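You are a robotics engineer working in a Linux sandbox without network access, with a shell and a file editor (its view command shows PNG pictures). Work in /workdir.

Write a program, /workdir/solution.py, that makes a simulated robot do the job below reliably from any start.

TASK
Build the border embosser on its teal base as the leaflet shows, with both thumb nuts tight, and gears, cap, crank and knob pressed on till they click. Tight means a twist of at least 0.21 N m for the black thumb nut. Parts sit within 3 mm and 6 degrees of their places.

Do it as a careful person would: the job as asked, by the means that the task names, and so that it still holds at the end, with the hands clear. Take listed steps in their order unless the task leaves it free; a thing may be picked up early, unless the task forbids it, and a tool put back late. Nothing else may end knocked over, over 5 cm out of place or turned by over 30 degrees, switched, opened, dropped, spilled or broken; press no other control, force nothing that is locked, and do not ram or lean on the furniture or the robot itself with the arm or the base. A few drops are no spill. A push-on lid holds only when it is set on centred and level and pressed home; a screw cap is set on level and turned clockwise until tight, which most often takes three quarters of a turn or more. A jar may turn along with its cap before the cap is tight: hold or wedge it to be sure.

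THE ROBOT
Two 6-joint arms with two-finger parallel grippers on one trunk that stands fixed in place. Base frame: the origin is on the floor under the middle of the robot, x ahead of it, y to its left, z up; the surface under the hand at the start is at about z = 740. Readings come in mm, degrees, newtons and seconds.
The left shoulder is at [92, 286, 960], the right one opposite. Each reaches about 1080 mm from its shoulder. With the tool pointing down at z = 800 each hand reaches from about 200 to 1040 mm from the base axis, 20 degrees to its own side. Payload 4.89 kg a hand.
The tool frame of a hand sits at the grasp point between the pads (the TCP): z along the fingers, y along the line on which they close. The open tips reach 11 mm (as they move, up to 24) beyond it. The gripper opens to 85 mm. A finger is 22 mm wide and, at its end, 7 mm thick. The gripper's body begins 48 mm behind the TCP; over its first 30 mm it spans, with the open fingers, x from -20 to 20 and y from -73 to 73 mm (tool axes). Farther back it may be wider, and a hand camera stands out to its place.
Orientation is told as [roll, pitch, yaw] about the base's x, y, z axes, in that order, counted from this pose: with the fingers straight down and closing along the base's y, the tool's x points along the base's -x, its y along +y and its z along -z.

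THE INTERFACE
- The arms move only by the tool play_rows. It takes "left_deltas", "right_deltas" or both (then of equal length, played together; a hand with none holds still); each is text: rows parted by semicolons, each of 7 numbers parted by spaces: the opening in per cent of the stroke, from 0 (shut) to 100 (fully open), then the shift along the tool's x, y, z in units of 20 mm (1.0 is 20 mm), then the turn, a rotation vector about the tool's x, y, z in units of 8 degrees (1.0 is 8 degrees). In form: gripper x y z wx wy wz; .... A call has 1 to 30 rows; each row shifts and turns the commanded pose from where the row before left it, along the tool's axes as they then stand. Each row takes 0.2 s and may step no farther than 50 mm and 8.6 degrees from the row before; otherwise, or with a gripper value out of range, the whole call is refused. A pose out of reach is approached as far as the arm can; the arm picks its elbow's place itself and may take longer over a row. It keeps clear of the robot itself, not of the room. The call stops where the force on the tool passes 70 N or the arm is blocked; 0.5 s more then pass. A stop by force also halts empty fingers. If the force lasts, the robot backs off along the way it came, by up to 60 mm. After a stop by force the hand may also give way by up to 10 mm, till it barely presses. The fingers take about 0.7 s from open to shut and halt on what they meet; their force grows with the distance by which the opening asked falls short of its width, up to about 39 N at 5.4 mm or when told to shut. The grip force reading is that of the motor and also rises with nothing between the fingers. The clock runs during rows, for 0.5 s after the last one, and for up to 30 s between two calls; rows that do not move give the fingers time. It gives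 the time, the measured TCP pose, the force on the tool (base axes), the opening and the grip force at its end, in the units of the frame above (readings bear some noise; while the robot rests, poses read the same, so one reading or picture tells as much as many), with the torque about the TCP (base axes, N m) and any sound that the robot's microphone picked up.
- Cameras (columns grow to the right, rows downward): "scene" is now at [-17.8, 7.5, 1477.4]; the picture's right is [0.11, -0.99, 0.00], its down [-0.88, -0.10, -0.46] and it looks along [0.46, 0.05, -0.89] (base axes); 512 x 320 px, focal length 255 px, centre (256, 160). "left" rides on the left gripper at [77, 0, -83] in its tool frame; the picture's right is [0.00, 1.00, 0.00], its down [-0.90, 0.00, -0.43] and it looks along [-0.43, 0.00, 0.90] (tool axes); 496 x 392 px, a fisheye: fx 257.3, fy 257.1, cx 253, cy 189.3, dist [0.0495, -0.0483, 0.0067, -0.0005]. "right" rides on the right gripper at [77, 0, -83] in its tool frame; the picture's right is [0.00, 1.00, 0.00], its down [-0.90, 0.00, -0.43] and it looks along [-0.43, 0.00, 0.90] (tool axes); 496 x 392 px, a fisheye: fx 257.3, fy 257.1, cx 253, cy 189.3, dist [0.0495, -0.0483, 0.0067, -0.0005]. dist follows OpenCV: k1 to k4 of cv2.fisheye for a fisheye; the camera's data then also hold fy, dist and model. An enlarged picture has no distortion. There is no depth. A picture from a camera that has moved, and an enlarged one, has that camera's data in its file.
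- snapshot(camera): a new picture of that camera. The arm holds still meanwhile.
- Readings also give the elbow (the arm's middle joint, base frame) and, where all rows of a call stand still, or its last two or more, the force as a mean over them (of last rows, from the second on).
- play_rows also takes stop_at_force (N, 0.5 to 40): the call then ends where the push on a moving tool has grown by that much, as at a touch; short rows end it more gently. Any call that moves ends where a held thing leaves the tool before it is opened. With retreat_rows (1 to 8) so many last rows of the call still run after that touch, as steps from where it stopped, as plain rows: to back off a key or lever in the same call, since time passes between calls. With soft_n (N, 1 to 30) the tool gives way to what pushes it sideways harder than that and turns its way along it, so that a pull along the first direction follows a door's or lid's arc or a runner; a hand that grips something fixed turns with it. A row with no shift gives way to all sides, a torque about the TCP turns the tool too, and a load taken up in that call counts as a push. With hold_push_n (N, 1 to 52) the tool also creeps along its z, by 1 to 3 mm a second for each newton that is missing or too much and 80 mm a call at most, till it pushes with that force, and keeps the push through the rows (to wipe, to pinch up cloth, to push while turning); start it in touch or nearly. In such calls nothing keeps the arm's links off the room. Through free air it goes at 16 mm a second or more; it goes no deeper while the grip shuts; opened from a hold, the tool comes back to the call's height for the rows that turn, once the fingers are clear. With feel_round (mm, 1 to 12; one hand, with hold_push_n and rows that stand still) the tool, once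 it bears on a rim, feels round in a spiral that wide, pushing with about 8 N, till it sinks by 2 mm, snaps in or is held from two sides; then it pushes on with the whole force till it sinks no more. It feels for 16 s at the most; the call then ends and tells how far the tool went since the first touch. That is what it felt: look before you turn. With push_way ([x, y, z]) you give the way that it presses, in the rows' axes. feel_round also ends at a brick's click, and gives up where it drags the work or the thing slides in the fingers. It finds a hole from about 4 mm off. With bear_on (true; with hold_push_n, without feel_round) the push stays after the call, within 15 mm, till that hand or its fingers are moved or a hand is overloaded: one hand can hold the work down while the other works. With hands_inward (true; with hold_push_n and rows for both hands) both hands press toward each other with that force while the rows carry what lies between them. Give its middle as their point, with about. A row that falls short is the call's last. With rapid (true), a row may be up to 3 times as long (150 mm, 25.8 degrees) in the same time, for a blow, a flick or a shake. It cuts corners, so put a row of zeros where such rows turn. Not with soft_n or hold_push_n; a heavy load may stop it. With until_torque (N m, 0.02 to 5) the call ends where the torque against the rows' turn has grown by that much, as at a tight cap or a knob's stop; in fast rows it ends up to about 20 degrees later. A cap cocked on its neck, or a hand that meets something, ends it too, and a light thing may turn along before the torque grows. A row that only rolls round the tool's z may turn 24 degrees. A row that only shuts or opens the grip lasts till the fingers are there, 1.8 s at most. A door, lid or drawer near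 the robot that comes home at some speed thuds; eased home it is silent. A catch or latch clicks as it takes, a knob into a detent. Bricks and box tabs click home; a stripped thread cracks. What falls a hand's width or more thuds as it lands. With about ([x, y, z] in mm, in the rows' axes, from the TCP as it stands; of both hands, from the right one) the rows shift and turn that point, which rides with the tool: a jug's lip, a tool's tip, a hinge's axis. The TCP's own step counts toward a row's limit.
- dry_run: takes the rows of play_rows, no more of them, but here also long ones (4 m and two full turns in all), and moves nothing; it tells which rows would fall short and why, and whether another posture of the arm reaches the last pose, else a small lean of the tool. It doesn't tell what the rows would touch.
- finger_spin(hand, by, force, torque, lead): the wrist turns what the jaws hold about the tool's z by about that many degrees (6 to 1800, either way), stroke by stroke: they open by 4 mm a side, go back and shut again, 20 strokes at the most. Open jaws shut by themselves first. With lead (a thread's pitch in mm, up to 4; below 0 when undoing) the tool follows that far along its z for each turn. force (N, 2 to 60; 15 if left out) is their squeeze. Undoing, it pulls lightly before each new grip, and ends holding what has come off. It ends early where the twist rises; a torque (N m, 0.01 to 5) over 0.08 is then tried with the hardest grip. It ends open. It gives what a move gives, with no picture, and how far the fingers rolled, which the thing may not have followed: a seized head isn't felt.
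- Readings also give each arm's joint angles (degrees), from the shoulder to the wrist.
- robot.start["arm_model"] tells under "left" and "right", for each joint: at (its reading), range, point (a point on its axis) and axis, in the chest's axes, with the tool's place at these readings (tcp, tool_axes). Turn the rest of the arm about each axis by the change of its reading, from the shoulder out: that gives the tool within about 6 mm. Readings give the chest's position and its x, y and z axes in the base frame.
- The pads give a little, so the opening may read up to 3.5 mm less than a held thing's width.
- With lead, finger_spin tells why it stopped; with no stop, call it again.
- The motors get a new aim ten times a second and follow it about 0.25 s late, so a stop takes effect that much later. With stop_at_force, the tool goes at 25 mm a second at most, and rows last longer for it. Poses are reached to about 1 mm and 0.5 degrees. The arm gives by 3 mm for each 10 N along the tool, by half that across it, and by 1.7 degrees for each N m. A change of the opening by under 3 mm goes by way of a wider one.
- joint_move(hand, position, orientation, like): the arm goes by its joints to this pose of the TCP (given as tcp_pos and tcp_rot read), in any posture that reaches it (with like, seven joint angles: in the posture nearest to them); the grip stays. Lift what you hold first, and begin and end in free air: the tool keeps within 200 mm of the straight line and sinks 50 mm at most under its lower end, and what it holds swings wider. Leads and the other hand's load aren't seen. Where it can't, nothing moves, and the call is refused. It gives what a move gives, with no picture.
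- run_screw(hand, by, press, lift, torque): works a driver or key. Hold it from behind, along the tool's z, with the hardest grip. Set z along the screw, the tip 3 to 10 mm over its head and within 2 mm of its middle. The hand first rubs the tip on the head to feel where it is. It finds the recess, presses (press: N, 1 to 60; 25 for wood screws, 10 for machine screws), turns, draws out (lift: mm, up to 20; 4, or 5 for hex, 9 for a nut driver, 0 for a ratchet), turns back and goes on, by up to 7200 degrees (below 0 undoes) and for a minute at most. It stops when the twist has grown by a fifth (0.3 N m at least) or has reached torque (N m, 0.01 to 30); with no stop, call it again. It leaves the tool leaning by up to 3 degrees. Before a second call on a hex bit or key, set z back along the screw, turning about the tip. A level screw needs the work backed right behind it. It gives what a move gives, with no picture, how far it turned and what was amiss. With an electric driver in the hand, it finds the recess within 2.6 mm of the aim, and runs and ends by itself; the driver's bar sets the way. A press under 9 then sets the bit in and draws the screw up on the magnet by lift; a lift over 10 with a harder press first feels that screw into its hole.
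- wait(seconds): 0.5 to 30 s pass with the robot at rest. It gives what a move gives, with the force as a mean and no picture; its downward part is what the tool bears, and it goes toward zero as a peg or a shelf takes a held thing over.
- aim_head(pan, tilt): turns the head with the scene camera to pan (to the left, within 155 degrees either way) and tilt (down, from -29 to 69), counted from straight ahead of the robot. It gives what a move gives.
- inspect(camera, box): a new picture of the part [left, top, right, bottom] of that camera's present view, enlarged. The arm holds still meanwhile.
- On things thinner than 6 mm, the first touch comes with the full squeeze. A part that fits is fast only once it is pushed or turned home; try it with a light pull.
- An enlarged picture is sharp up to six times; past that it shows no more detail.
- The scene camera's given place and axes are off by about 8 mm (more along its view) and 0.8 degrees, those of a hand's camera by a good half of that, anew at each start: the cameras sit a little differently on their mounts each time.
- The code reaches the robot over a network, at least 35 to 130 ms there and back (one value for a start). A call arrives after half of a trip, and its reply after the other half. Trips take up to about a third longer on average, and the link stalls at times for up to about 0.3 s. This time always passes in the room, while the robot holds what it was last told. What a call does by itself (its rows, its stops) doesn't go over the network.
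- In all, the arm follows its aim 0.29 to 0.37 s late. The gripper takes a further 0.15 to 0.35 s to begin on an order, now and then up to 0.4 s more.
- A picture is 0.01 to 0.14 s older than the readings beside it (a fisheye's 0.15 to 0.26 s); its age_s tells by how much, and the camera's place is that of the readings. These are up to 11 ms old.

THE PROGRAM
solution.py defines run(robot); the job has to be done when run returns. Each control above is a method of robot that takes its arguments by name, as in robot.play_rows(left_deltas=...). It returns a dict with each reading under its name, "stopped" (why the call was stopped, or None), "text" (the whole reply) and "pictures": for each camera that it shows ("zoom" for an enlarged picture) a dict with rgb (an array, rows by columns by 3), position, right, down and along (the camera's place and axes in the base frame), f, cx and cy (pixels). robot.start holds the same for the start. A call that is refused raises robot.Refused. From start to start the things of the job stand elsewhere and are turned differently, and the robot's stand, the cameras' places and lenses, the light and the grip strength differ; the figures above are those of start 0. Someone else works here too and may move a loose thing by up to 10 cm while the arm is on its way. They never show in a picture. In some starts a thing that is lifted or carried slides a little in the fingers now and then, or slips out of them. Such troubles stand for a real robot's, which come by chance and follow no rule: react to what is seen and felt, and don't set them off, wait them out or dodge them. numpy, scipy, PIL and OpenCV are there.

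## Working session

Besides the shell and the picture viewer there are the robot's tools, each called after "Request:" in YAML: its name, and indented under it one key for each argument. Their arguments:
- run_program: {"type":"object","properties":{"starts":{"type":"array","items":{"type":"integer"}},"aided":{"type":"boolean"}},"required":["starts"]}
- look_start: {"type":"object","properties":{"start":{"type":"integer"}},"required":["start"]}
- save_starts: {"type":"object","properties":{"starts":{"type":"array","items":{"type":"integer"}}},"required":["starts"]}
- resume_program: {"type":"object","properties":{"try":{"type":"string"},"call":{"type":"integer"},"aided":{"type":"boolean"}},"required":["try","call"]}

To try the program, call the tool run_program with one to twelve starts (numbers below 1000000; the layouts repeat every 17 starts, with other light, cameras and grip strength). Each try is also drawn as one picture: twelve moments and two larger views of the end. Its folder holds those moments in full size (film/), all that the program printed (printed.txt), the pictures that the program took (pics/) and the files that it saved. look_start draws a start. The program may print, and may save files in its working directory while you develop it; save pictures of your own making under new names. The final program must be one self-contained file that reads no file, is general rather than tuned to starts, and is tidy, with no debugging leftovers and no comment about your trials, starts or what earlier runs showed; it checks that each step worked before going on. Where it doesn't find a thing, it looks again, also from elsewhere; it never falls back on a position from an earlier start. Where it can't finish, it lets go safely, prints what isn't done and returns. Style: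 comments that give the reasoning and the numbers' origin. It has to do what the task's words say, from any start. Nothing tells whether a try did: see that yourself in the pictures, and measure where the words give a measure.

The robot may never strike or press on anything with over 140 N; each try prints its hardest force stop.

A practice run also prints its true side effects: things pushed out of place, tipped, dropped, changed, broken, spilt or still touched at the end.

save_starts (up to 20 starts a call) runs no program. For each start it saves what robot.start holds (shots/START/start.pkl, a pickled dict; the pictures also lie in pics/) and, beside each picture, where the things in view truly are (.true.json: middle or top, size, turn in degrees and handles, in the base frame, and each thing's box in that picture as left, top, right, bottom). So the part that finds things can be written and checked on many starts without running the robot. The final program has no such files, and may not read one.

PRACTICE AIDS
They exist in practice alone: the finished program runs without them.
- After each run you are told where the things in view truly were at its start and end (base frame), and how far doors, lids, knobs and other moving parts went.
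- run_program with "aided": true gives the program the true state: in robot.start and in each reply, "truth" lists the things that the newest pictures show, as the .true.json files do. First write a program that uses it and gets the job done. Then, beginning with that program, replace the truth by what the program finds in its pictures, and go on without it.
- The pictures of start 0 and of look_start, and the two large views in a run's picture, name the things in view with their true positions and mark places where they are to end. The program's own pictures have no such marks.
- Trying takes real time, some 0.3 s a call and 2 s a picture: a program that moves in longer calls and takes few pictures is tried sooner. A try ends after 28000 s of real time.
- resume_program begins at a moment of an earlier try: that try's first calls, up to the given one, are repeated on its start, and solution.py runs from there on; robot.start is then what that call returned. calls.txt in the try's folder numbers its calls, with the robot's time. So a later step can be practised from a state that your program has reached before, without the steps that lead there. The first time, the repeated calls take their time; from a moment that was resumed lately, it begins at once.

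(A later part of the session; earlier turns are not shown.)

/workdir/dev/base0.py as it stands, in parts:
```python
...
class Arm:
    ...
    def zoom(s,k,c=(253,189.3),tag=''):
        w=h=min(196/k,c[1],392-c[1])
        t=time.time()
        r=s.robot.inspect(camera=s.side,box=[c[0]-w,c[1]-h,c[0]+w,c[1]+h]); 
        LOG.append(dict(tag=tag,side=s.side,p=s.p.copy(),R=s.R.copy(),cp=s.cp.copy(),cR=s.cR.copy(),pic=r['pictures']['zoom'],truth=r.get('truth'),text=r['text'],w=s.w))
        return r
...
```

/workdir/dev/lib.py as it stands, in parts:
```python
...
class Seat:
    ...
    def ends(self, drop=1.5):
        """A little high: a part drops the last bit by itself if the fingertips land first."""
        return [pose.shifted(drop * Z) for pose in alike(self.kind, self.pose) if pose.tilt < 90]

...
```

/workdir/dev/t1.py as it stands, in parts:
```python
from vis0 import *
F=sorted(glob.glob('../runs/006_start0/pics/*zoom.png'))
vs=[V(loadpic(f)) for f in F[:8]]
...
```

Request:
run_program:
  starts: [151,152,153,154,155,156,157,158,159,160,161,162]

```text
start 151: the program ran to its end; ended at 1655 s after 864 calls; force stops 0; side effects: none; picture: runs/036_start151/film.png
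truly, at the start (base frame, mm): bronze bush middle [362.0, -126.0, 758.0], turned 20.0 degrees; bronze bush middle [213.0, 31.0, 747.0], turned -60.0 degrees; bronze bush middle [509.0, 117.0, 748.0], turned -91.0 degrees; bronze bush middle [468.0, -225.0, 758.0], turned 150.0 degrees; brass pattern roller middle [412.0, 444.0, 795.0], turned 128.0 degrees; black pressure roller middle [252.0, -304.0, 755.0], turned 4.0 degrees; white strip guide middle [291.0, 448.0, 764.0], turned 159.0 degrees; spacer tube middle [411.0, 316.0, 777.0], turned -62.0 degrees; white strip guide middle [264.0, -88.0, 775.0], turned 12.0 degrees; spacer tube middle [266.0, -120.0, 777.0], turned -174.0 degrees; teal bridge plate middle [297.0, 80.0, 764.0], turned -90.0 degrees; black thumb nut middle [266.0, 313.0, 760.0], turned 70.0 degrees; black thumb nut middle [415.0, -256.0, 749.0], turned -69.0 degrees; orange gear middle [223.0, 135.0, 748.0], turned 51.0 degrees; yellow gear middle [387.0, 218.0, 759.0], turned 93.0 degrees; black spindle cap middle [273.0, 390.0, 757.0], turned -32.0 degrees
truly, at the end (base frame, mm): bronze bush middle [427.0, 96.0, 765.0], turned 53.0 degrees; bronze bush middle [427.0, 64.0, 765.0], turned 0.0 degrees; bronze bush middle [427.0, 64.0, 827.0], turned -112.0 degrees; bronze bush middle [427.0, 95.0, 827.0], turned -87.0 degrees; brass pattern roller middle [427.0, 96.0, 814.0], turned 69.0 degrees; black pressure roller middle [427.0, 64.0, 810.0], turned 125.0 degrees; white strip guide middle [394.0, 80.0, 782.0], turned 90.0 degrees; spacer tube middle [428.0, 10.0, 793.0], turned -108.0 degrees; white strip guide middle [460.0, 80.0, 782.0], turned -90.0 degrees; spacer tube middle [427.0, 150.0, 793.0], turned -135.0 degrees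; teal bridge plate middle [427.0, 79.0, 824.0], turned -90.0 degrees; black thumb nut middle [427.0, 10.0, 838.0], turned -31.0 degrees; black thumb nut middle [427.0, 150.0, 838.0], turned -170.0 degrees; orange gear middle [427.0, 96.0, 844.0], turned 1.0 degrees; yellow gear middle [427.0, 64.0, 844.0], turned 12.0 degrees; black spindle cap middle [427.0, 64.0, 858.0], turned -66.0 degrees
The embosser is built.

start 152: the program ran to its end; ended at 1696 s after 908 calls; force stops 0; side effects: none; picture: runs/036_start152/film.png
truly, at the start (base frame, mm): bronze bush middle [372.0, 248.0, 758.0], turned -5.0 degrees; bronze bush middle [468.0, -220.0, 758.0], turned -54.0 degrees; bronze bush middle [281.0, 184.0, 747.0], turned 116.0 degrees; bronze bush middle [304.0, -283.0, 758.0], turned 137.0 degrees; brass pattern roller middle [492.0, 257.0, 806.0], turned 97.0 degrees; black pressure roller middle [403.0, -172.0, 802.0], turned -34.0 degrees; white strip guide middle [349.0, 197.0, 775.0], turned -134.0 degrees; spacer tube middle [400.0, 118.0, 777.0], turned 68.0 degrees; white strip guide middle [330.0, -172.0, 775.0], turned 162.0 degrees; spacer tube middle [381.0, -277.0, 777.0], turned -78.0 degrees; teal bridge plate middle [347.0, -20.0, 764.0], turned -90.0 degrees; black thumb nut middle [455.0, 328.0, 749.0], turned -2.0 degrees; black thumb nut middle [262.0, 74.0, 749.0], turned -43.0 degrees; orange gear middle [255.0, 13.0, 748.0], turned 127.0 degrees; yellow gear middle [362.0, 290.0, 759.0], turned -93.0 degrees; black spindle cap middle [545.0, 117.0, 757.0], turned -127.0 degrees
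truly, at the end (base frame, mm): bronze bush middle [477.0, -36.0, 765.0], turned -3.0 degrees; bronze bush middle [477.0, -4.0, 765.0], turned -21.0 degrees; bronze bush middle [477.0, -4.0, 827.0], turned 86.0 degrees; bronze bush middle [477.0, -36.0, 827.0], turned 118.0 degrees; brass pattern roller middle [476.0, -3.0, 814.0], turned 69.0 degrees; black pressure roller middle [477.0, -36.0, 810.0], turned 44.0 degrees; white strip guide middle [509.0, -20.0, 782.0], turned -90.0 degrees; spacer tube middle [477.0, 50.0, 793.0], turned 38.0 degrees; white strip guide middle [443.0, -20.0, 782.0], turned -90.0 degrees; spacer tube middle [477.0, -90.0, 793.0], turned -17.0 degrees; teal bridge plate middle [477.0, -19.0, 824.0], turned -90.0 degrees; black thumb nut middle [477.0, -90.0, 838.0], turned -171.0 degrees; black thumb nut middle [477.0, 50.0, 838.0], turned -100.0 degrees; orange gear middle [476.0, -3.0, 844.0], turned 132.0 degrees; yellow gear middle [477.0, -36.0, 844.0], turned -164.0 degrees; black spindle cap middle [477.0, -36.0, 858.0], turned -142.0 degrees
The embosser is built.

start 153: the program ran to its end; ended at 1844 s after 979 calls; force stops 0; side effects: none; picture: runs/036_start153/film.png
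truly, at the start (base frame, mm): bronze bush middle [507.0, 404.0, 748.0], turned 169.0 degrees; bronze bush middle [251.0, -59.0, 758.0], turned -64.0 degrees; bronze bush middle [211.0, 59.0, 747.0], turned -14.0 degrees; bronze bush middle [197.0, -159.0, 747.0], turned -167.0 degrees; brass pattern roller middle [366.0, 415.0, 795.0], turned -118.0 degrees; black pressure roller middle [531.0, 166.0, 755.0], turned 4.0 degrees; white strip guide middle [436.0, 450.0, 764.0], turned -95.0 degrees; spacer tube middle [516.0, 295.0, 766.0], turned -156.0 degrees; white strip guide middle [397.0, -75.0, 775.0], turned 91.0 degrees; spacer tube middle [251.0, 47.0, 777.0], turned -71.0 degrees; teal bridge plate middle [297.0, 80.0, 764.0], turned -90.0 degrees; black thumb nut middle [206.0, 345.0, 749.0], turned -80.0 degrees; black thumb nut middle [514.0, -99.0, 754.0], turned 76.0 degrees; orange gear middle [428.0, -225.0, 759.0], turned -94.0 degrees; yellow gear middle [258.0, 232.0, 759.0], turned 15.0 degrees; black spindle cap middle [208.0, 182.0, 746.0], turned 63.0 degrees
truly, at the end (base frame, mm): bronze bush middle [426.0, 96.0, 765.0], turned 99.0 degrees; bronze bush middle [427.0, 64.0, 765.0], turned -4.0 degrees; bronze bush middle [427.0, 64.0, 827.0], turned 18.0 degrees; bronze bush middle [427.0, 96.0, 827.0], turned -120.0 degrees; brass pattern roller middle [427.0, 96.0, 814.0], turned -175.0 degrees; black pressure roller middle [427.0, 64.0, 810.0], turned -179.0 degrees; white strip guide middle [394.0, 80.0, 782.0], turned -90.0 degrees; spacer tube middle [426.0, 10.0, 793.0], turned 170.0 degrees; white strip guide middle [459.0, 80.0, 782.0], turned 90.0 degrees; spacer tube middle [427.0, 150.0, 793.0], turned -40.0 degrees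; teal bridge plate middle [427.0, 80.0, 824.0], turned -90.0 degrees; black thumb nut middle [426.0, 150.0, 838.0], turned -150.0 degrees; black thumb nut middle [426.0, 10.0, 838.0], turned -9.0 degrees; orange gear middle [427.0, 96.0, 844.0], turned -52.0 degrees; yellow gear middle [427.0, 64.0, 844.0], turned 0.0 degrees; black spindle cap middle [427.0, 64.0, 858.0], turned 92.0 degrees
right bush in the base: the fingers missed the bush
left thumb nut: the thumb nut has slid too far in the fingers
crank: the crank has slid too far in the fingers
The embosser is built.

start 154: the program ran to its end; ended at 1549 s after 825 calls; force stops 0; side effects: none; picture: runs/036_start154/film.png
truly, at the start (base frame, mm): bronze bush middle [321.0, 59.0, 747.0], turned 120.0 degrees; bronze bush middle [605.0, -373.0, 747.0], turned -179.0 degrees; bronze bush middle [491.0, 96.0, 758.0], turned -90.0 degrees; bronze bush middle [509.0, -347.0, 748.0], turned -96.0 degrees; brass pattern roller middle [321.0, 278.0, 795.0], turned -16.0 degrees; black pressure roller middle [417.0, -333.0, 802.0], turned -12.0 degrees; white strip guide middle [613.0, 329.0, 764.0], turned -61.0 degrees; spacer tube middle [296.0, 214.0, 766.0], turned 25.0 degrees; white strip guide middle [511.0, -304.0, 775.0], turned -174.0 degrees; spacer tube middle [621.0, 24.0, 766.0], turned -80.0 degrees; teal bridge plate middle [397.0, -20.0, 764.0], turned -90.0 degrees; black thumb nut middle [378.0, 319.0, 749.0], turned -169.0 degrees; black thumb nut middle [343.0, -317.0, 760.0], turned -58.0 degrees; orange gear middle [304.0, 8.0, 748.0], turned 11.0 degrees; yellow gear middle [506.0, 234.0, 759.0], turned 174.0 degrees; black spindle cap middle [505.0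, 357.0, 746.0], turned 70.0 degrees
truly, at the end (base frame, mm): bronze bush middle [527.0, -36.0, 765.0], turned 61.0 degrees; bronze bush middle [527.0, -4.0, 765.0], turned -122.0 degrees; bronze bush middle [527.0, -4.0, 827.0], turned -42.0 degrees; brass pattern roller middle [527.0, -4.0, 814.0], turned -48.0 degrees; black pressure roller middle [527.0, -36.0, 810.0], turned 78.0 degrees; white strip guide middle [559.0, -20.0, 782.0], turned -90.0 degrees; spacer tube middle [527.0, -90.0, 793.0], turned -8.0 degrees; white strip guide middle [494.0, -20.0, 782.0], turned -90.0 degrees; spacer tube middle [526.0, 50.0, 793.0], turned -110.0 degrees; teal bridge plate middle [526.0, -21.0, 824.0], turned -90.0 degrees; black thumb nut middle [527.0, -90.0, 838.0], turned 26.0 degrees; black thumb nut middle [527.0, 50.0, 838.0], turned -74.0 degrees; orange gear middle [527.0, -4.0, 844.0], turned 8.0 degrees; yellow gear middle [527.0, -36.0, 844.0], turned 96.0 degrees; black spindle cap middle [527.0, -36.0, 858.0], turned 16.0 degrees; silver crank middle [527.0, -29.0, 872.0], turned -89.0 degrees
right bush in the base: the fingers missed the bush
The embosser is built.

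start 155: the program ran to its end; ended at 1500 s after 784 calls; force stops 0; side effects: none; picture: runs/036_start155/film.png
truly, at the start (base frame, mm): bronze bush middle [628.0, 303.0, 747.0], turned -36.0 degrees; bronze bush middle [406.0, -359.0, 747.0], turned -178.0 degrees; bronze bush middle [397.0, 118.0, 758.0], turned -177.0 degrees; bronze bush middle [616.0, -174.0, 747.0], turned -24.0 degrees; brass pattern roller middle [469.0, 330.0, 795.0], turned -137.0 degrees; black pressure roller middle [326.0, 20.0, 791.0], turned -21.0 degrees; white strip guide middle [306.0, 130.0, 764.0], turned 121.0 degrees; spacer tube middle [393.0, 171.0, 777.0], turned -168.0 degrees; white strip guide middle [585.0, -262.0, 775.0], turned -56.0 degrees; spacer tube middle [565.0, -372.0, 749.0], turned 174.0 degrees; teal bridge plate middle [397.0, -20.0, 764.0], turned -90.0 degrees; black thumb nut middle [380.0, 223.0, 760.0], turned -38.0 degrees; black thumb nut middle [659.0, -299.0, 749.0], turned 29.0 degrees; orange gear middle [317.0, -56.0, 748.0], turned -19.0 degrees; yellow gear middle [508.0, 176.0, 759.0], turned 104.0 degrees; black spindle cap middle [306.0, 233.0, 746.0], turned -47.0 degrees
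truly, at the end (base frame, mm): bronze bush middle [527.0, -3.0, 765.0], turned -87.0 degrees; bronze bush middle [527.0, -36.0, 765.0], turned -12.0 degrees; bronze bush middle [527.0, -4.0, 827.0], turned 155.0 degrees; bronze bush middle [527.0, -36.0, 827.0], turned 30.0 degrees; brass pattern roller middle [527.0, -3.0, 814.0], turned -178.0 degrees; black pressure roller middle [527.0, -36.0, 810.0], turned -50.0 degrees; white strip guide middle [560.0, -20.0, 782.0], turned 90.0 degrees; spacer tube middle [527.0, 50.0, 793.0], turned 163.0 degrees; white strip guide middle [493.0, -20.0, 782.0], turned -90.0 degrees; spacer tube middle [527.0, -90.0, 793.0], turned -154.0 degrees; teal bridge plate middle [527.0, -20.0, 824.0], turned -90.0 degrees; black thumb nut middle [527.0, 50.0, 838.0], turned -84.0 degrees; black thumb nut middle [527.0, -90.0, 838.0], turned -18.0 degrees; orange gear middle [527.0, -4.0, 844.0], turned 15.0 degrees; yellow gear middle [527.0, -36.0, 844.0], turned 41.0 degrees; black spindle cap middle [527.0, -36.0, 858.0], turned -61.0 degrees
The embosser is built.

start 156: the program ran to its end; ended at 1594 s after 818 calls; force stops 0; side effects: none; picture: runs/036_start156/film.png
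truly, at the start (base frame, mm): bronze bush middle [549.0, 341.0, 758.0], turned 81.0 degrees; bronze bush middle [467.0, -278.0, 747.0], turned -93.0 degrees; bronze bush middle [282.0, 280.0, 750.0], turned 116.0 degrees; bronze bush middle [350.0, -215.0, 758.0], turned -73.0 degrees; brass pattern roller middle [561.0, 278.0, 795.0], turned 41.0 degrees; black pressure roller middle [451.0, -134.0, 802.0], turned -116.0 degrees; white strip guide middle [340.0, 446.0, 764.0], turned -156.0 degrees; spacer tube middle [386.0, 398.0, 777.0], turned -156.0 degrees; white strip guide middle [261.0, 20.0, 764.0], turned 30.0 degrees; spacer tube middle [460.0, -39.0, 777.0], turned 177.0 degrees; teal bridge plate middle [347.0, 80.0, 764.0], turned -90.0 degrees; black thumb nut middle [342.0, -107.0, 760.0], turned -148.0 degrees; black thumb nut middle [562.0, 45.0, 751.0], turned -102.0 degrees; orange gear middle [261.0, -51.0, 748.0], turned 7.0 degrees; yellow gear middle [271.0, 370.0, 748.0], turned -38.0 degrees; black spindle cap middle [250.0, 210.0, 746.0], turned 43.0 degrees
truly, at the end (base frame, mm): bronze bush middle [477.0, 97.0, 765.0], turned 67.0 degrees; bronze bush middle [477.0, 64.0, 827.0], turned 177.0 degrees; brass pattern roller middle [477.0, 97.0, 814.0], turned 9.0 degrees; black pressure roller middle [476.0, 64.0, 810.0], turned -34.0 degrees; white strip guide middle [444.0, 80.0, 782.0], turned 90.0 degrees; spacer tube middle [476.0, 10.0, 793.0], turned 142.0 degrees; white strip guide middle [510.0, 80.0, 782.0], turned 90.0 degrees; spacer tube middle [477.0, 151.0, 793.0], turned 175.0 degrees; teal bridge plate middle [477.0, 81.0, 824.0], turned -90.0 degrees; black thumb nut middle [477.0, 150.0, 838.0], turned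 135.0 degrees; black thumb nut middle [477.0, 10.0, 838.0], turned -160.0 degrees; orange gear middle [477.0, 97.0, 844.0], turned 13.0 degrees; yellow gear middle [476.0, 64.0, 844.0], turned -96.0 degrees; black spindle cap middle [476.0, 64.0, 858.0], turned 20.0 degrees; silver crank middle [477.0, 72.0, 872.0], turned -90.0 degrees; red crank knob middle [477.0, 46.0, 894.0], turned 174.0 degrees
The embosser is built.

start 157: the program ran to its end; ended at 1474 s after 792 calls; force stops 0; side effects: none; picture: runs/036_start157/film.png
truly, at the start (base frame, mm): bronze bush middle [643.0, 314.0, 747.0], turned 129.0 degrees; bronze bush middle [811.0, -371.0, 747.0], turned -18.0 degrees; bronze bush middle [594.0, 338.0, 747.0], turned 61.0 degrees; bronze bush middle [657.0, -243.0, 758.0], turned 38.0 degrees; brass pattern roller middle [509.0, 241.0, 795.0], turned 113.0 degrees; black pressure roller middle [592.0, -240.0, 802.0], turned -30.0 degrees; white strip guide middle [836.0, 219.0, 764.0], turned 61.0 degrees; spacer tube middle [719.0, 316.0, 766.0], turned 151.0 degrees; white strip guide middle [716.0, -242.0, 775.0], turned 88.0 degrees; spacer tube middle [529.0, -141.0, 766.0], turned 0.0 degrees; teal bridge plate middle [597.0, -20.0, 764.0], turned -90.0 degrees; black thumb nut middle [507.0, -31.0, 749.0], turned 8.0 degrees; black thumb nut middle [797.0, -194.0, 760.0], turned -88.0 degrees; orange gear middle [836.0, -286.0, 748.0], turned 28.0 degrees; yellow gear middle [515.0, 310.0, 748.0], turned -147.0 degrees; black spindle cap middle [853.0, 259.0, 746.0], turned -29.0 degrees
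truly, at the end (base frame, mm): bronze bush middle [727.0, -36.0, 827.0], turned 155.0 degrees; bronze bush middle [727.0, -4.0, 765.0], turned 60.0 degrees; bronze bush middle [727.0, -36.0, 765.0], turned -28.0 degrees; bronze bush middle [726.0, -4.0, 827.0], turned 69.0 degrees; brass pattern roller middle [727.0, -4.0, 814.0], turned 84.0 degrees; black pressure roller middle [727.0, -36.0, 810.0], turned 47.0 degrees; white strip guide middle [760.0, -20.0, 782.0], turned 90.0 degrees; spacer tube middle [726.0, 50.0, 793.0], turned 105.0 degrees; white strip guide middle [694.0, -20.0, 782.0], turned 90.0 degrees; spacer tube middle [727.0, -90.0, 793.0], turned 30.0 degrees; teal bridge plate middle [727.0, -20.0, 824.0], turned -90.0 degrees; black thumb nut middle [727.0, 50.0, 838.0], turned -27.0 degrees; black thumb nut middle [727.0, -90.0, 838.0], turned -151.0 degrees; orange gear middle [727.0, -4.0, 844.0], turned 72.0 degrees; yellow gear middle [727.0, -36.0, 844.0], turned 119.0 degrees; black spindle cap middle [727.0, -36.0, 858.0], turned -73.0 degrees
left bush in the base: the bush has slid too far in the fingers
The embosser is built.

start 158: the program ran to its end; ended at 1832 s after 901 calls; force stops 0; side effects: none; picture: runs/036_start158/film.png
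truly, at the start (base frame, mm): bronze bush middle [193.0, -52.0, 747.0], turned 119.0 degrees; bronze bush middle [513.0, -62.0, 747.0], turned 131.0 degrees; bronze bush middle [193.0, 141.0, 747.0], turned -175.0 degrees; bronze bush middle [440.0, -181.0, 758.0], turned 12.0 degrees; brass pattern roller middle [379.0, 326.0, 795.0], turned -84.0 degrees; black pressure roller middle [407.0, -299.0, 766.0], turned -22.0 degrees; white strip guide middle [430.0, 237.0, 775.0], turned -112.0 degrees; spacer tube middle [474.0, 335.0, 749.0], turned 7.0 degrees; white strip guide middle [513.0, -182.0, 764.0], turned 85.0 degrees; spacer tube middle [248.0, 53.0, 777.0], turned 12.0 degrees; teal bridge plate middle [297.0, -20.0, 764.0], turned -90.0 degrees; black thumb nut middle [482.0, 153.0, 760.0], turned 170.0 degrees; black thumb nut middle [210.0, -282.0, 749.0], turned -127.0 degrees; orange gear middle [388.0, -194.0, 759.0], turned -151.0 degrees; yellow gear middle [396.0, 119.0, 759.0], turned -159.0 degrees; black spindle cap middle [483.0, 220.0, 757.0], turned -105.0 degrees
truly, at the end (base frame, mm): bronze bush middle [426.0, -36.0, 765.0], turned -167.0 degrees; bronze bush middle [427.0, -36.0, 827.0], turned -176.0 degrees; bronze bush middle [426.0, -3.0, 827.0], turned 154.0 degrees; bronze bush middle [426.0, -4.0, 765.0], turned -19.0 degrees; brass pattern roller middle [426.0, -3.0, 814.0], turned -133.0 degrees; black pressure roller middle [427.0, -35.0, 810.0], turned 159.0 degrees; white strip guide middle [393.0, -20.0, 782.0], turned -90.0 degrees; spacer tube middle [426.0, -90.0, 793.0], turned -12.0 degrees; white strip guide middle [459.0, -20.0, 782.0], turned 90.0 degrees; spacer tube middle [427.0, 50.0, 793.0], turned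 -7.0 degrees; teal bridge plate middle [426.0, -19.0, 824.0], turned -90.0 degrees; black thumb nut middle [427.0, 50.0, 838.0], turned 149.0 degrees; black thumb nut middle [426.0, -90.0, 838.0], turned -147.0 degrees; orange gear middle [426.0, -3.0, 844.0], turned -123.0 degrees; yellow gear middle [427.0, -35.0, 844.0], turned 139.0 degrees; black spindle cap middle [427.0, -35.0, 858.0], turned -91.0 degrees
crank: the crank has left the grip
The embosser is built.

start 159: the program ran to its end; ended at 1513 s after 780 calls; force stops 0; side effects: none; picture: runs/036_start159/film.png
truly, at the start (base frame, mm): bronze bush middle [285.0, 23.0, 748.0], turned -162.0 degrees; bronze bush middle [305.0, -255.0, 758.0], turned 57.0 degrees; bronze bush middle [367.0, 131.0, 758.0], turned 46.0 degrees; bronze bush middle [470.0, -187.0, 758.0], turned 18.0 degrees; brass pattern roller middle [558.0, -61.0, 795.0], turned 82.0 degrees; black pressure roller middle [523.0, -453.0, 755.0], turned -178.0 degrees; white strip guide middle [404.0, 217.0, 775.0], turned 6.0 degrees; spacer tube middle [562.0, 42.0, 766.0], turned -12.0 degrees; white strip guide middle [530.0, -194.0, 775.0], turned 39.0 degrees; spacer tube middle [247.0, -343.0, 766.0], turned -86.0 degrees; teal bridge plate middle [347.0, -70.0, 764.0], turned -90.0 degrees; black thumb nut middle [464.0, -262.0, 760.0], turned 103.0 degrees; black thumb nut middle [577.0, -316.0, 749.0], turned -143.0 degrees; orange gear middle [380.0, -396.0, 756.0], turned 20.0 degrees; yellow gear middle [479.0, 116.0, 759.0], turned 131.0 degrees; black spindle cap middle [293.0, 183.0, 757.0], turned 178.0 degrees
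truly, at the end (base frame, mm): bronze bush middle [477.0, -86.0, 827.0], turned -119.0 degrees; bronze bush middle [477.0, -86.0, 765.0], turned 133.0 degrees; bronze bush middle [476.0, -54.0, 765.0], turned 25.0 degrees; bronze bush middle [477.0, -55.0, 827.0], turned -41.0 degrees; brass pattern roller middle [477.0, -54.0, 814.0], turned 82.0 degrees; black pressure roller middle [477.0, -86.0, 810.0], turned -49.0 degrees; white strip guide middle [443.0, -70.0, 782.0], turned -90.0 degrees; spacer tube middle [477.0, 0.0, 793.0], turned 2.0 degrees; white strip guide middle [509.0, -69.0, 782.0], turned 90.0 degrees; spacer tube middle [477.0, -140.0, 793.0], turned -9.0 degrees; teal bridge plate middle [477.0, -70.0, 824.0], turned -90.0 degrees; black thumb nut middle [477.0, -140.0, 838.0], turned 57.0 degrees; black thumb nut middle [477.0, 0.0, 838.0], turned -166.0 degrees; orange gear middle [477.0, -54.0, 844.0], turned 158.0 degrees; yellow gear middle [477.0, -86.0, 844.0], turned 35.0 degrees; black spindle cap middle [477.0, -86.0, 858.0], turned 148.0 degrees
The embosser is built.

start 160: the program ran to its end; ended at 1687 s after 855 calls; force stops 0; side effects: none; picture: runs/036_start160/film.png
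truly, at the start (base frame, mm): bronze bush middle [251.0, 36.0, 747.0], turned 105.0 degrees; bronze bush middle [273.0, 118.0, 747.0], turned -24.0 degrees; bronze bush middle [561.0, 296.0, 748.0], turned -26.0 degrees; bronze bush middle [406.0, -324.0, 747.0], turned -175.0 degrees; brass pattern roller middle [496.0, 154.0, 806.0], turned 143.0 degrees; black pressure roller middle [251.0, -193.0, 791.0], turned 113.0 degrees; white strip guide middle [413.0, 380.0, 764.0], turned 123.0 degrees; spacer tube middle [379.0, 324.0, 777.0], turned 76.0 degrees; white strip guide middle [253.0, 2.0, 746.0], turned -102.0 degrees; spacer tube middle [550.0, -134.0, 777.0], turned -36.0 degrees; teal bridge plate middle [347.0, 30.0, 764.0], turned -90.0 degrees; black thumb nut middle [274.0, 219.0, 754.0], turned 88.0 degrees; black thumb nut middle [562.0, 79.0, 751.0], turned -56.0 degrees; orange gear middle [253.0, -99.0, 748.0], turned -145.0 degrees; yellow gear middle [335.0, 387.0, 748.0], turned -85.0 degrees; black spindle cap middle [455.0, 265.0, 757.0], turned 172.0 degrees
truly, at the end (base frame, mm): bronze bush middle [477.0, 14.0, 827.0], turned -18.0 degrees; brass pattern roller middle [477.0, 46.0, 814.0], turned 125.0 degrees; black pressure roller middle [478.0, 14.0, 810.0], turned 172.0 degrees; white strip guide middle [510.0, 30.0, 782.0], turned 90.0 degrees; spacer tube middle [476.0, -40.0, 793.0], turned 17.0 degrees; white strip guide middle [444.0, 30.0, 782.0], turned 90.0 degrees; spacer tube middle [477.0, 100.0, 793.0], turned -6.0 degrees; teal bridge plate middle [477.0, 30.0, 824.0], turned -90.0 degrees; black thumb nut middle [477.0, -40.0, 838.0], turned -102.0 degrees; black thumb nut middle [477.0, 100.0, 838.0],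 turned -100.0 degrees; orange gear middle [477.0, 46.0, 844.0], turned -143.0 degrees; yellow gear middle [478.0, 14.0, 844.0], turned -68.0 degrees; black spindle cap middle [478.0, 14.0, 858.0], turned 142.0 degrees; silver crank middle [477.0, 22.0, 872.0], turned -90.0 degrees; red crank knob middle [477.0, -5.0, 894.0], turned 41.0 degrees
The embosser is built.

start 161: the program ran to its end; ended at 1682 s after 897 calls; force stops 0; side effects: none; picture: runs/036_start161/film.png
truly, at the start (base frame, mm): bronze bush middle [616.0, 174.0, 747.0], turned 34.0 degrees; bronze bush middle [551.0, -256.0, 747.0], turned 4.0 degrees; bronze bush middle [568.0, 430.0, 747.0], turned -111.0 degrees; bronze bush middle [446.0, -167.0, 758.0], turned 89.0 degrees; brass pattern roller middle [427.0, 250.0, 806.0], turned -7.0 degrees; black pressure roller middle [612.0, -34.0, 791.0], turned -154.0 degrees; white strip guide middle [353.0, 195.0, 775.0], turned -100.0 degrees; spacer tube middle [483.0, 258.0, 777.0], turned -100.0 degrees; white strip guide middle [509.0, -312.0, 746.0], turned -157.0 degrees; spacer tube middle [474.0, -274.0, 749.0], turned 166.0 degrees; teal bridge plate middle [397.0, 80.0, 764.0], turned -90.0 degrees; black thumb nut middle [318.0, 376.0, 749.0], turned -70.0 degrees; black thumb nut middle [323.0, -200.0, 749.0], turned -47.0 degrees; orange gear middle [332.0, 132.0, 755.0], turned -14.0 degrees; yellow gear middle [508.0, 207.0, 759.0], turned -96.0 degrees; black spindle cap middle [516.0, 397.0, 757.0], turned 162.0 degrees
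truly, at the end (base frame, mm): bronze bush middle [527.0, 63.0, 827.0], turned -10.0 degrees; bronze bush middle [527.0, 95.0, 827.0], turned -49.0 degrees; bronze bush middle [527.0, 63.0, 765.0], turned 129.0 degrees; bronze bush middle [527.0, 96.0, 765.0], turned 132.0 degrees; brass pattern roller middle [527.0, 96.0, 814.0], turned -24.0 degrees; black pressure roller middle [527.0, 63.0, 810.0], turned -91.0 degrees; white strip guide middle [560.0, 80.0, 782.0], turned -90.0 degrees; spacer tube middle [527.0, 149.0, 793.0], turned -150.0 degrees; white strip guide middle [493.0, 79.0, 782.0], turned 90.0 degrees; spacer tube middle [527.0, 9.0, 793.0], turned 173.0 degrees; teal bridge plate middle [527.0, 79.0, 824.0], turned -90.0 degrees; black thumb nut middle [527.0, 9.0, 838.0], turned -106.0 degrees; black thumb nut middle [527.0, 149.0, 838.0], turned -52.0 degrees; orange gear middle [527.0, 96.0, 844.0], turned -56.0 degrees; yellow gear middle [527.0, 63.0, 844.0], turned -112.0 degrees; black spindle cap middle [527.0, 63.0, 858.0], turned 117.0 degrees
near guide: the fingers missed the guide
knob: the left hand did not get there: stopped in row 8 (left hand): the held thing left the tool; the commanded pose is now the measured one
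The embosser is built.

start 162: the program ran to its end; ended at 1574 s after 802 calls; force stops 0; side effects: none; picture: runs/036_start162/film.png
truly, at the start (base frame, mm): bronze bush middle [297.0, -167.0, 747.0], turned 30.0 degrees; bronze bush middle [590.0, -290.0, 758.0], turned 176.0 degrees; bronze bush middle [350.0, -6.0, 758.0], turned 6.0 degrees; bronze bush middle [467.0, -221.0, 758.0], turned 146.0 degrees; brass pattern roller middle [328.0, 258.0, 795.0], turned 66.0 degrees; black pressure roller middle [614.0, 59.0, 791.0], turned 80.0 degrees; white strip guide middle [430.0, 188.0, 775.0], turned 94.0 degrees; spacer tube middle [627.0, 151.0, 758.0], turned -141.0 degrees; white strip guide middle [435.0, -301.0, 775.0], turned -42.0 degrees; spacer tube middle [631.0, -260.0, 749.0], turned 88.0 degrees; teal bridge plate middle [397.0, -20.0, 764.0], turned -90.0 degrees; black thumb nut middle [321.0, 182.0, 749.0], turned 12.0 degrees; black thumb nut middle [511.0, 133.0, 760.0], turned -121.0 degrees; orange gear middle [317.0, 48.0, 748.0], turned -125.0 degrees; yellow gear middle [538.0, 351.0, 748.0], turned -106.0 degrees; black spindle cap middle [444.0, 276.0, 757.0], turned 100.0 degrees
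truly, at the end (base frame, mm): bronze bush middle [527.0, -36.0, 827.0], turned 71.0 degrees; bronze bush middle [527.0, -4.0, 827.0], turned -142.0 degrees; bronze bush middle [527.0, -4.0, 765.0], turned 40.0 degrees; bronze bush middle [527.0, -36.0, 765.0], turned -124.0 degrees; brass pattern roller middle [527.0, -4.0, 814.0], turned 42.0 degrees; black pressure roller middle [526.0, -36.0, 810.0], turned 31.0 degrees; white strip guide middle [560.0, -20.0, 782.0], turned 90.0 degrees; spacer tube middle [527.0, 51.0, 793.0], turned 168.0 degrees; white strip guide middle [494.0, -20.0, 782.0], turned -90.0 degrees; spacer tube middle [527.0, -89.0, 793.0], turned 61.0 degrees; teal bridge plate middle [527.0, -19.0, 824.0], turned -90.0 degrees; black thumb nut middle [527.0, 50.0, 838.0], turned -68.0 degrees; black thumb nut middle [527.0, -90.0, 838.0], turned -168.0 degrees; orange gear middle [527.0, -4.0, 844.0], turned -149.0 degrees; yellow gear middle [526.0, -36.0, 844.0], turned -179.0 degrees; black spindle cap middle [526.0, -36.0, 858.0], turned 72.0 degrees
The embosser is built.
```

```bash
cd /workdir && ls runs/036_start151 runs/036_start151/film && grep -n "finger_spin" runs/036_start151/calls.txt | cut -c1-300; tail -3 runs/036_start151/calls.txt | cut -c1-300; python3 -c "
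from PIL import Image
print(Image.open('runs/036_start151/film.png').size)
import glob
for f in sorted(glob.glob('runs/036_start151/film/*')): print(f, Image.open(f).size if f.endswith(('png','jpg')) else '')
" | tail -4
```

```text
runs/036_start151:
calls.txt
film
film.png
pics
printed.txt
solution.py

runs/036_start151/film:
00_0s.png
01_49s.png
02_86s.png
03_172s.png
04_244s.png
05_379s.png
06_527s.png
07_760s.png
08_889s.png
09_1146s.png
10_1377s.png
11_1655s.png
619:619 1022.3 s finger_spin
621:621 1088.1 s finger_spin
623:623 1124.9 s finger_spin
657:657 1240.0 s finger_spin
659:659 1304.7 s finger_spin
661:661 1341.5 s finger_spin
862 1651.8 s play_rows
863 1651.9 s dry_run
864 1654.8 s play_rows
runs/036_start151/film/08_889s.png (640, 400)
runs/036_start151/film/09_1146s.png (640, 400)
runs/036_start151/film/10_1377s.png (640, 400)
runs/036_start151/film/11_1655s.png (640, 400)
```

View /workdir/runs/036_start161/film.png

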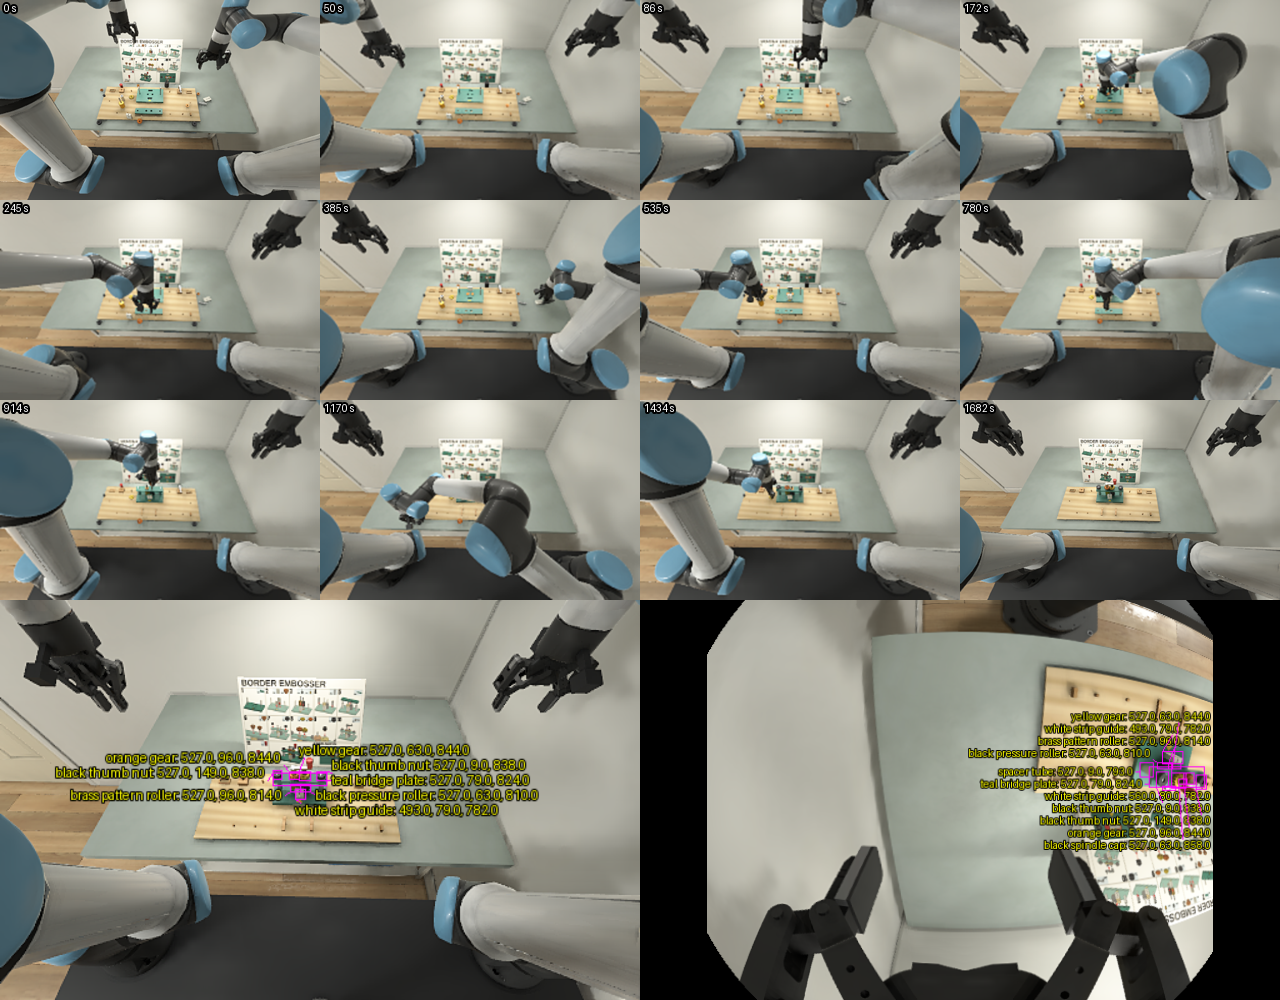

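```bash
cd /workdir && cat > dev/ends.py <<'EOF'
import sys,glob,cv2,numpy as np
rows=[]
for d in sorted(glob.glob(f'/workdir/runs/{sys.argv[1]}_*')):
    im=cv2.imread(sorted(glob.glob(d+'/film/*'))[-1]); f=im.astype(float)+1
    teal=(np.log(f[...,1]/f[...,2])>0.25)&(np.log(f[...,1]/f[...,0])>0.02)&(f.mean(2)>60)
    teal[:120]=0; teal[:,:200]=0; teal[:,450:]=0; teal[300:]=0
    s=cv2.boxFilter(teal.astype(np.float32),-1,(45,25)); y,x=np.unravel_index(s.argmax(),s.shape)
    a=cv2.resize(im[y-48:y+32,x-40:x+40],(240,240),interpolation=cv2.INTER_CUBIC)
    z=cv2.imread(sorted(glob.glob(d+'/pics/*zoom.png'),key=lambda p:int(p.split('/')[-1].split('_')[0]))[-1]); b=cv2.resize(z,(240,240),interpolation=cv2.INTER_AREA)
    cv2.putText(a,d.split('start')[1],(3,16),0,.6,(0,0,255),2); rows.append(np.hstack([a,b]))
while len(rows)%3: rows.append(rows[0]*0)
cv2.imwrite('/workdir/tmp/ends.png',np.vstack([np.hstack(rows[i:i+3]) for i in range(0,len(rows),3)]))
EOF
python3 dev/ends.py 036; for d in runs/036_*; do echo -n "$(basename $d) $(grep -c finger_spin $d/calls.txt); "; done
```

```text
036_start151 6; 036_start152 6; 036_start153 6; 036_start154 6; 036_start155 6; 036_start156 6; 036_start157 6; 036_start158 6; 036_start159 6; 036_start160 6; 036_start161 6; 036_start162 6; 
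```

View /workdir/tmp/ends.png

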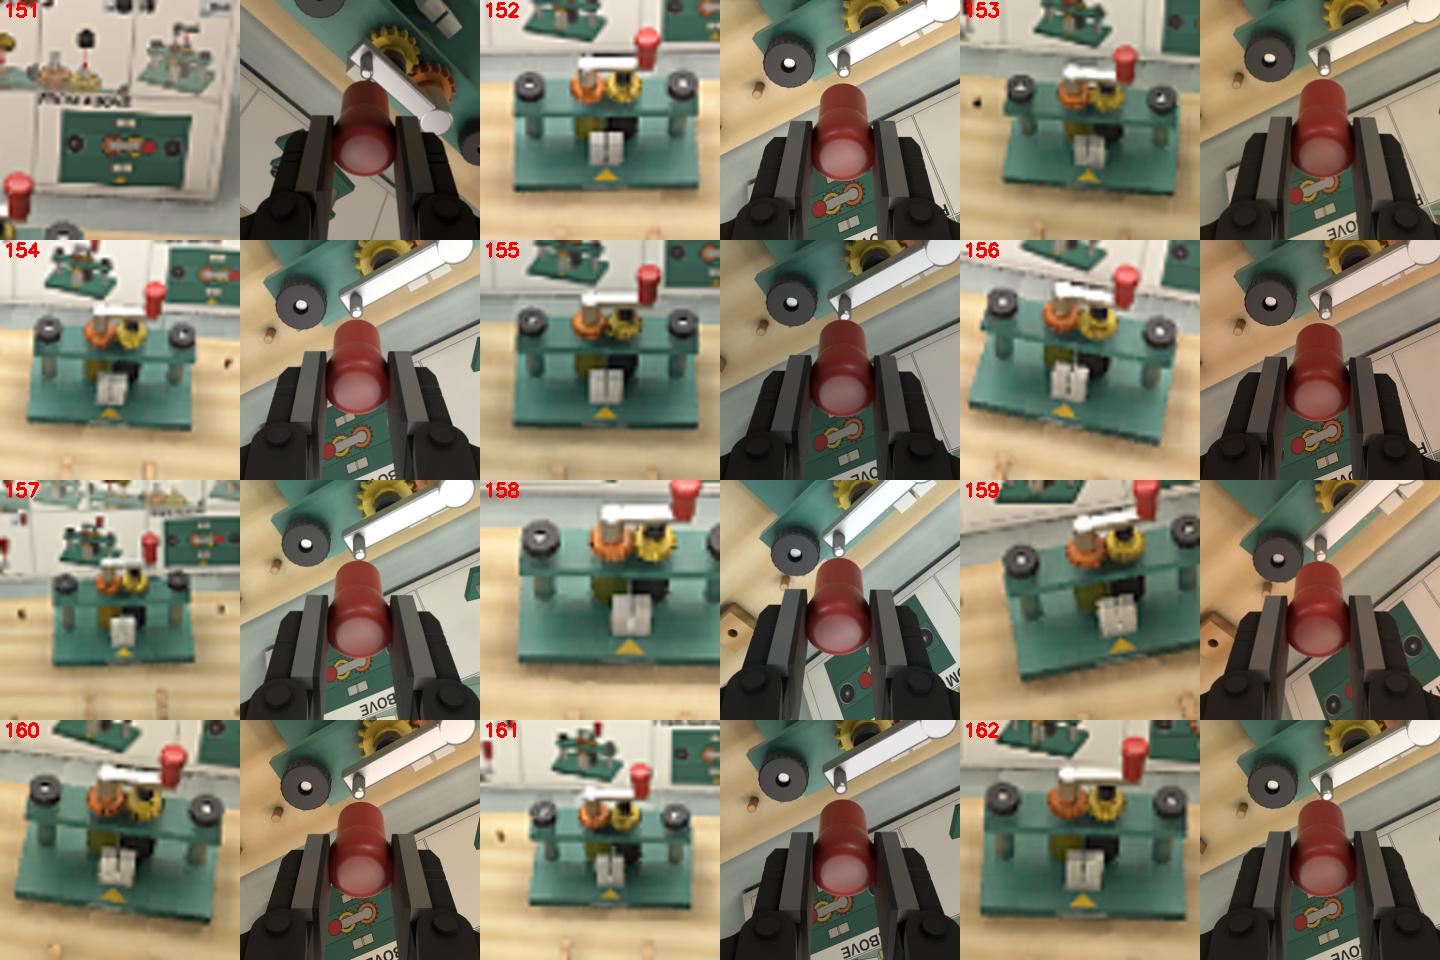

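View /workdir/runs/036_start151/film/11_1655s.png

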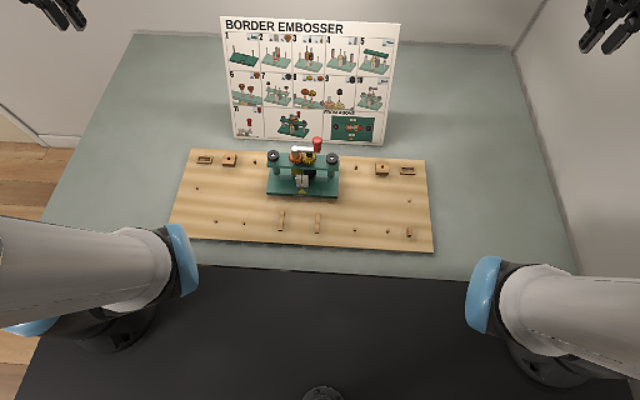

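```bash
cd /workdir
md5sum solution.py
```

```text
e6da70a926af90c737ad1d14b1b26a24  solution.py
```

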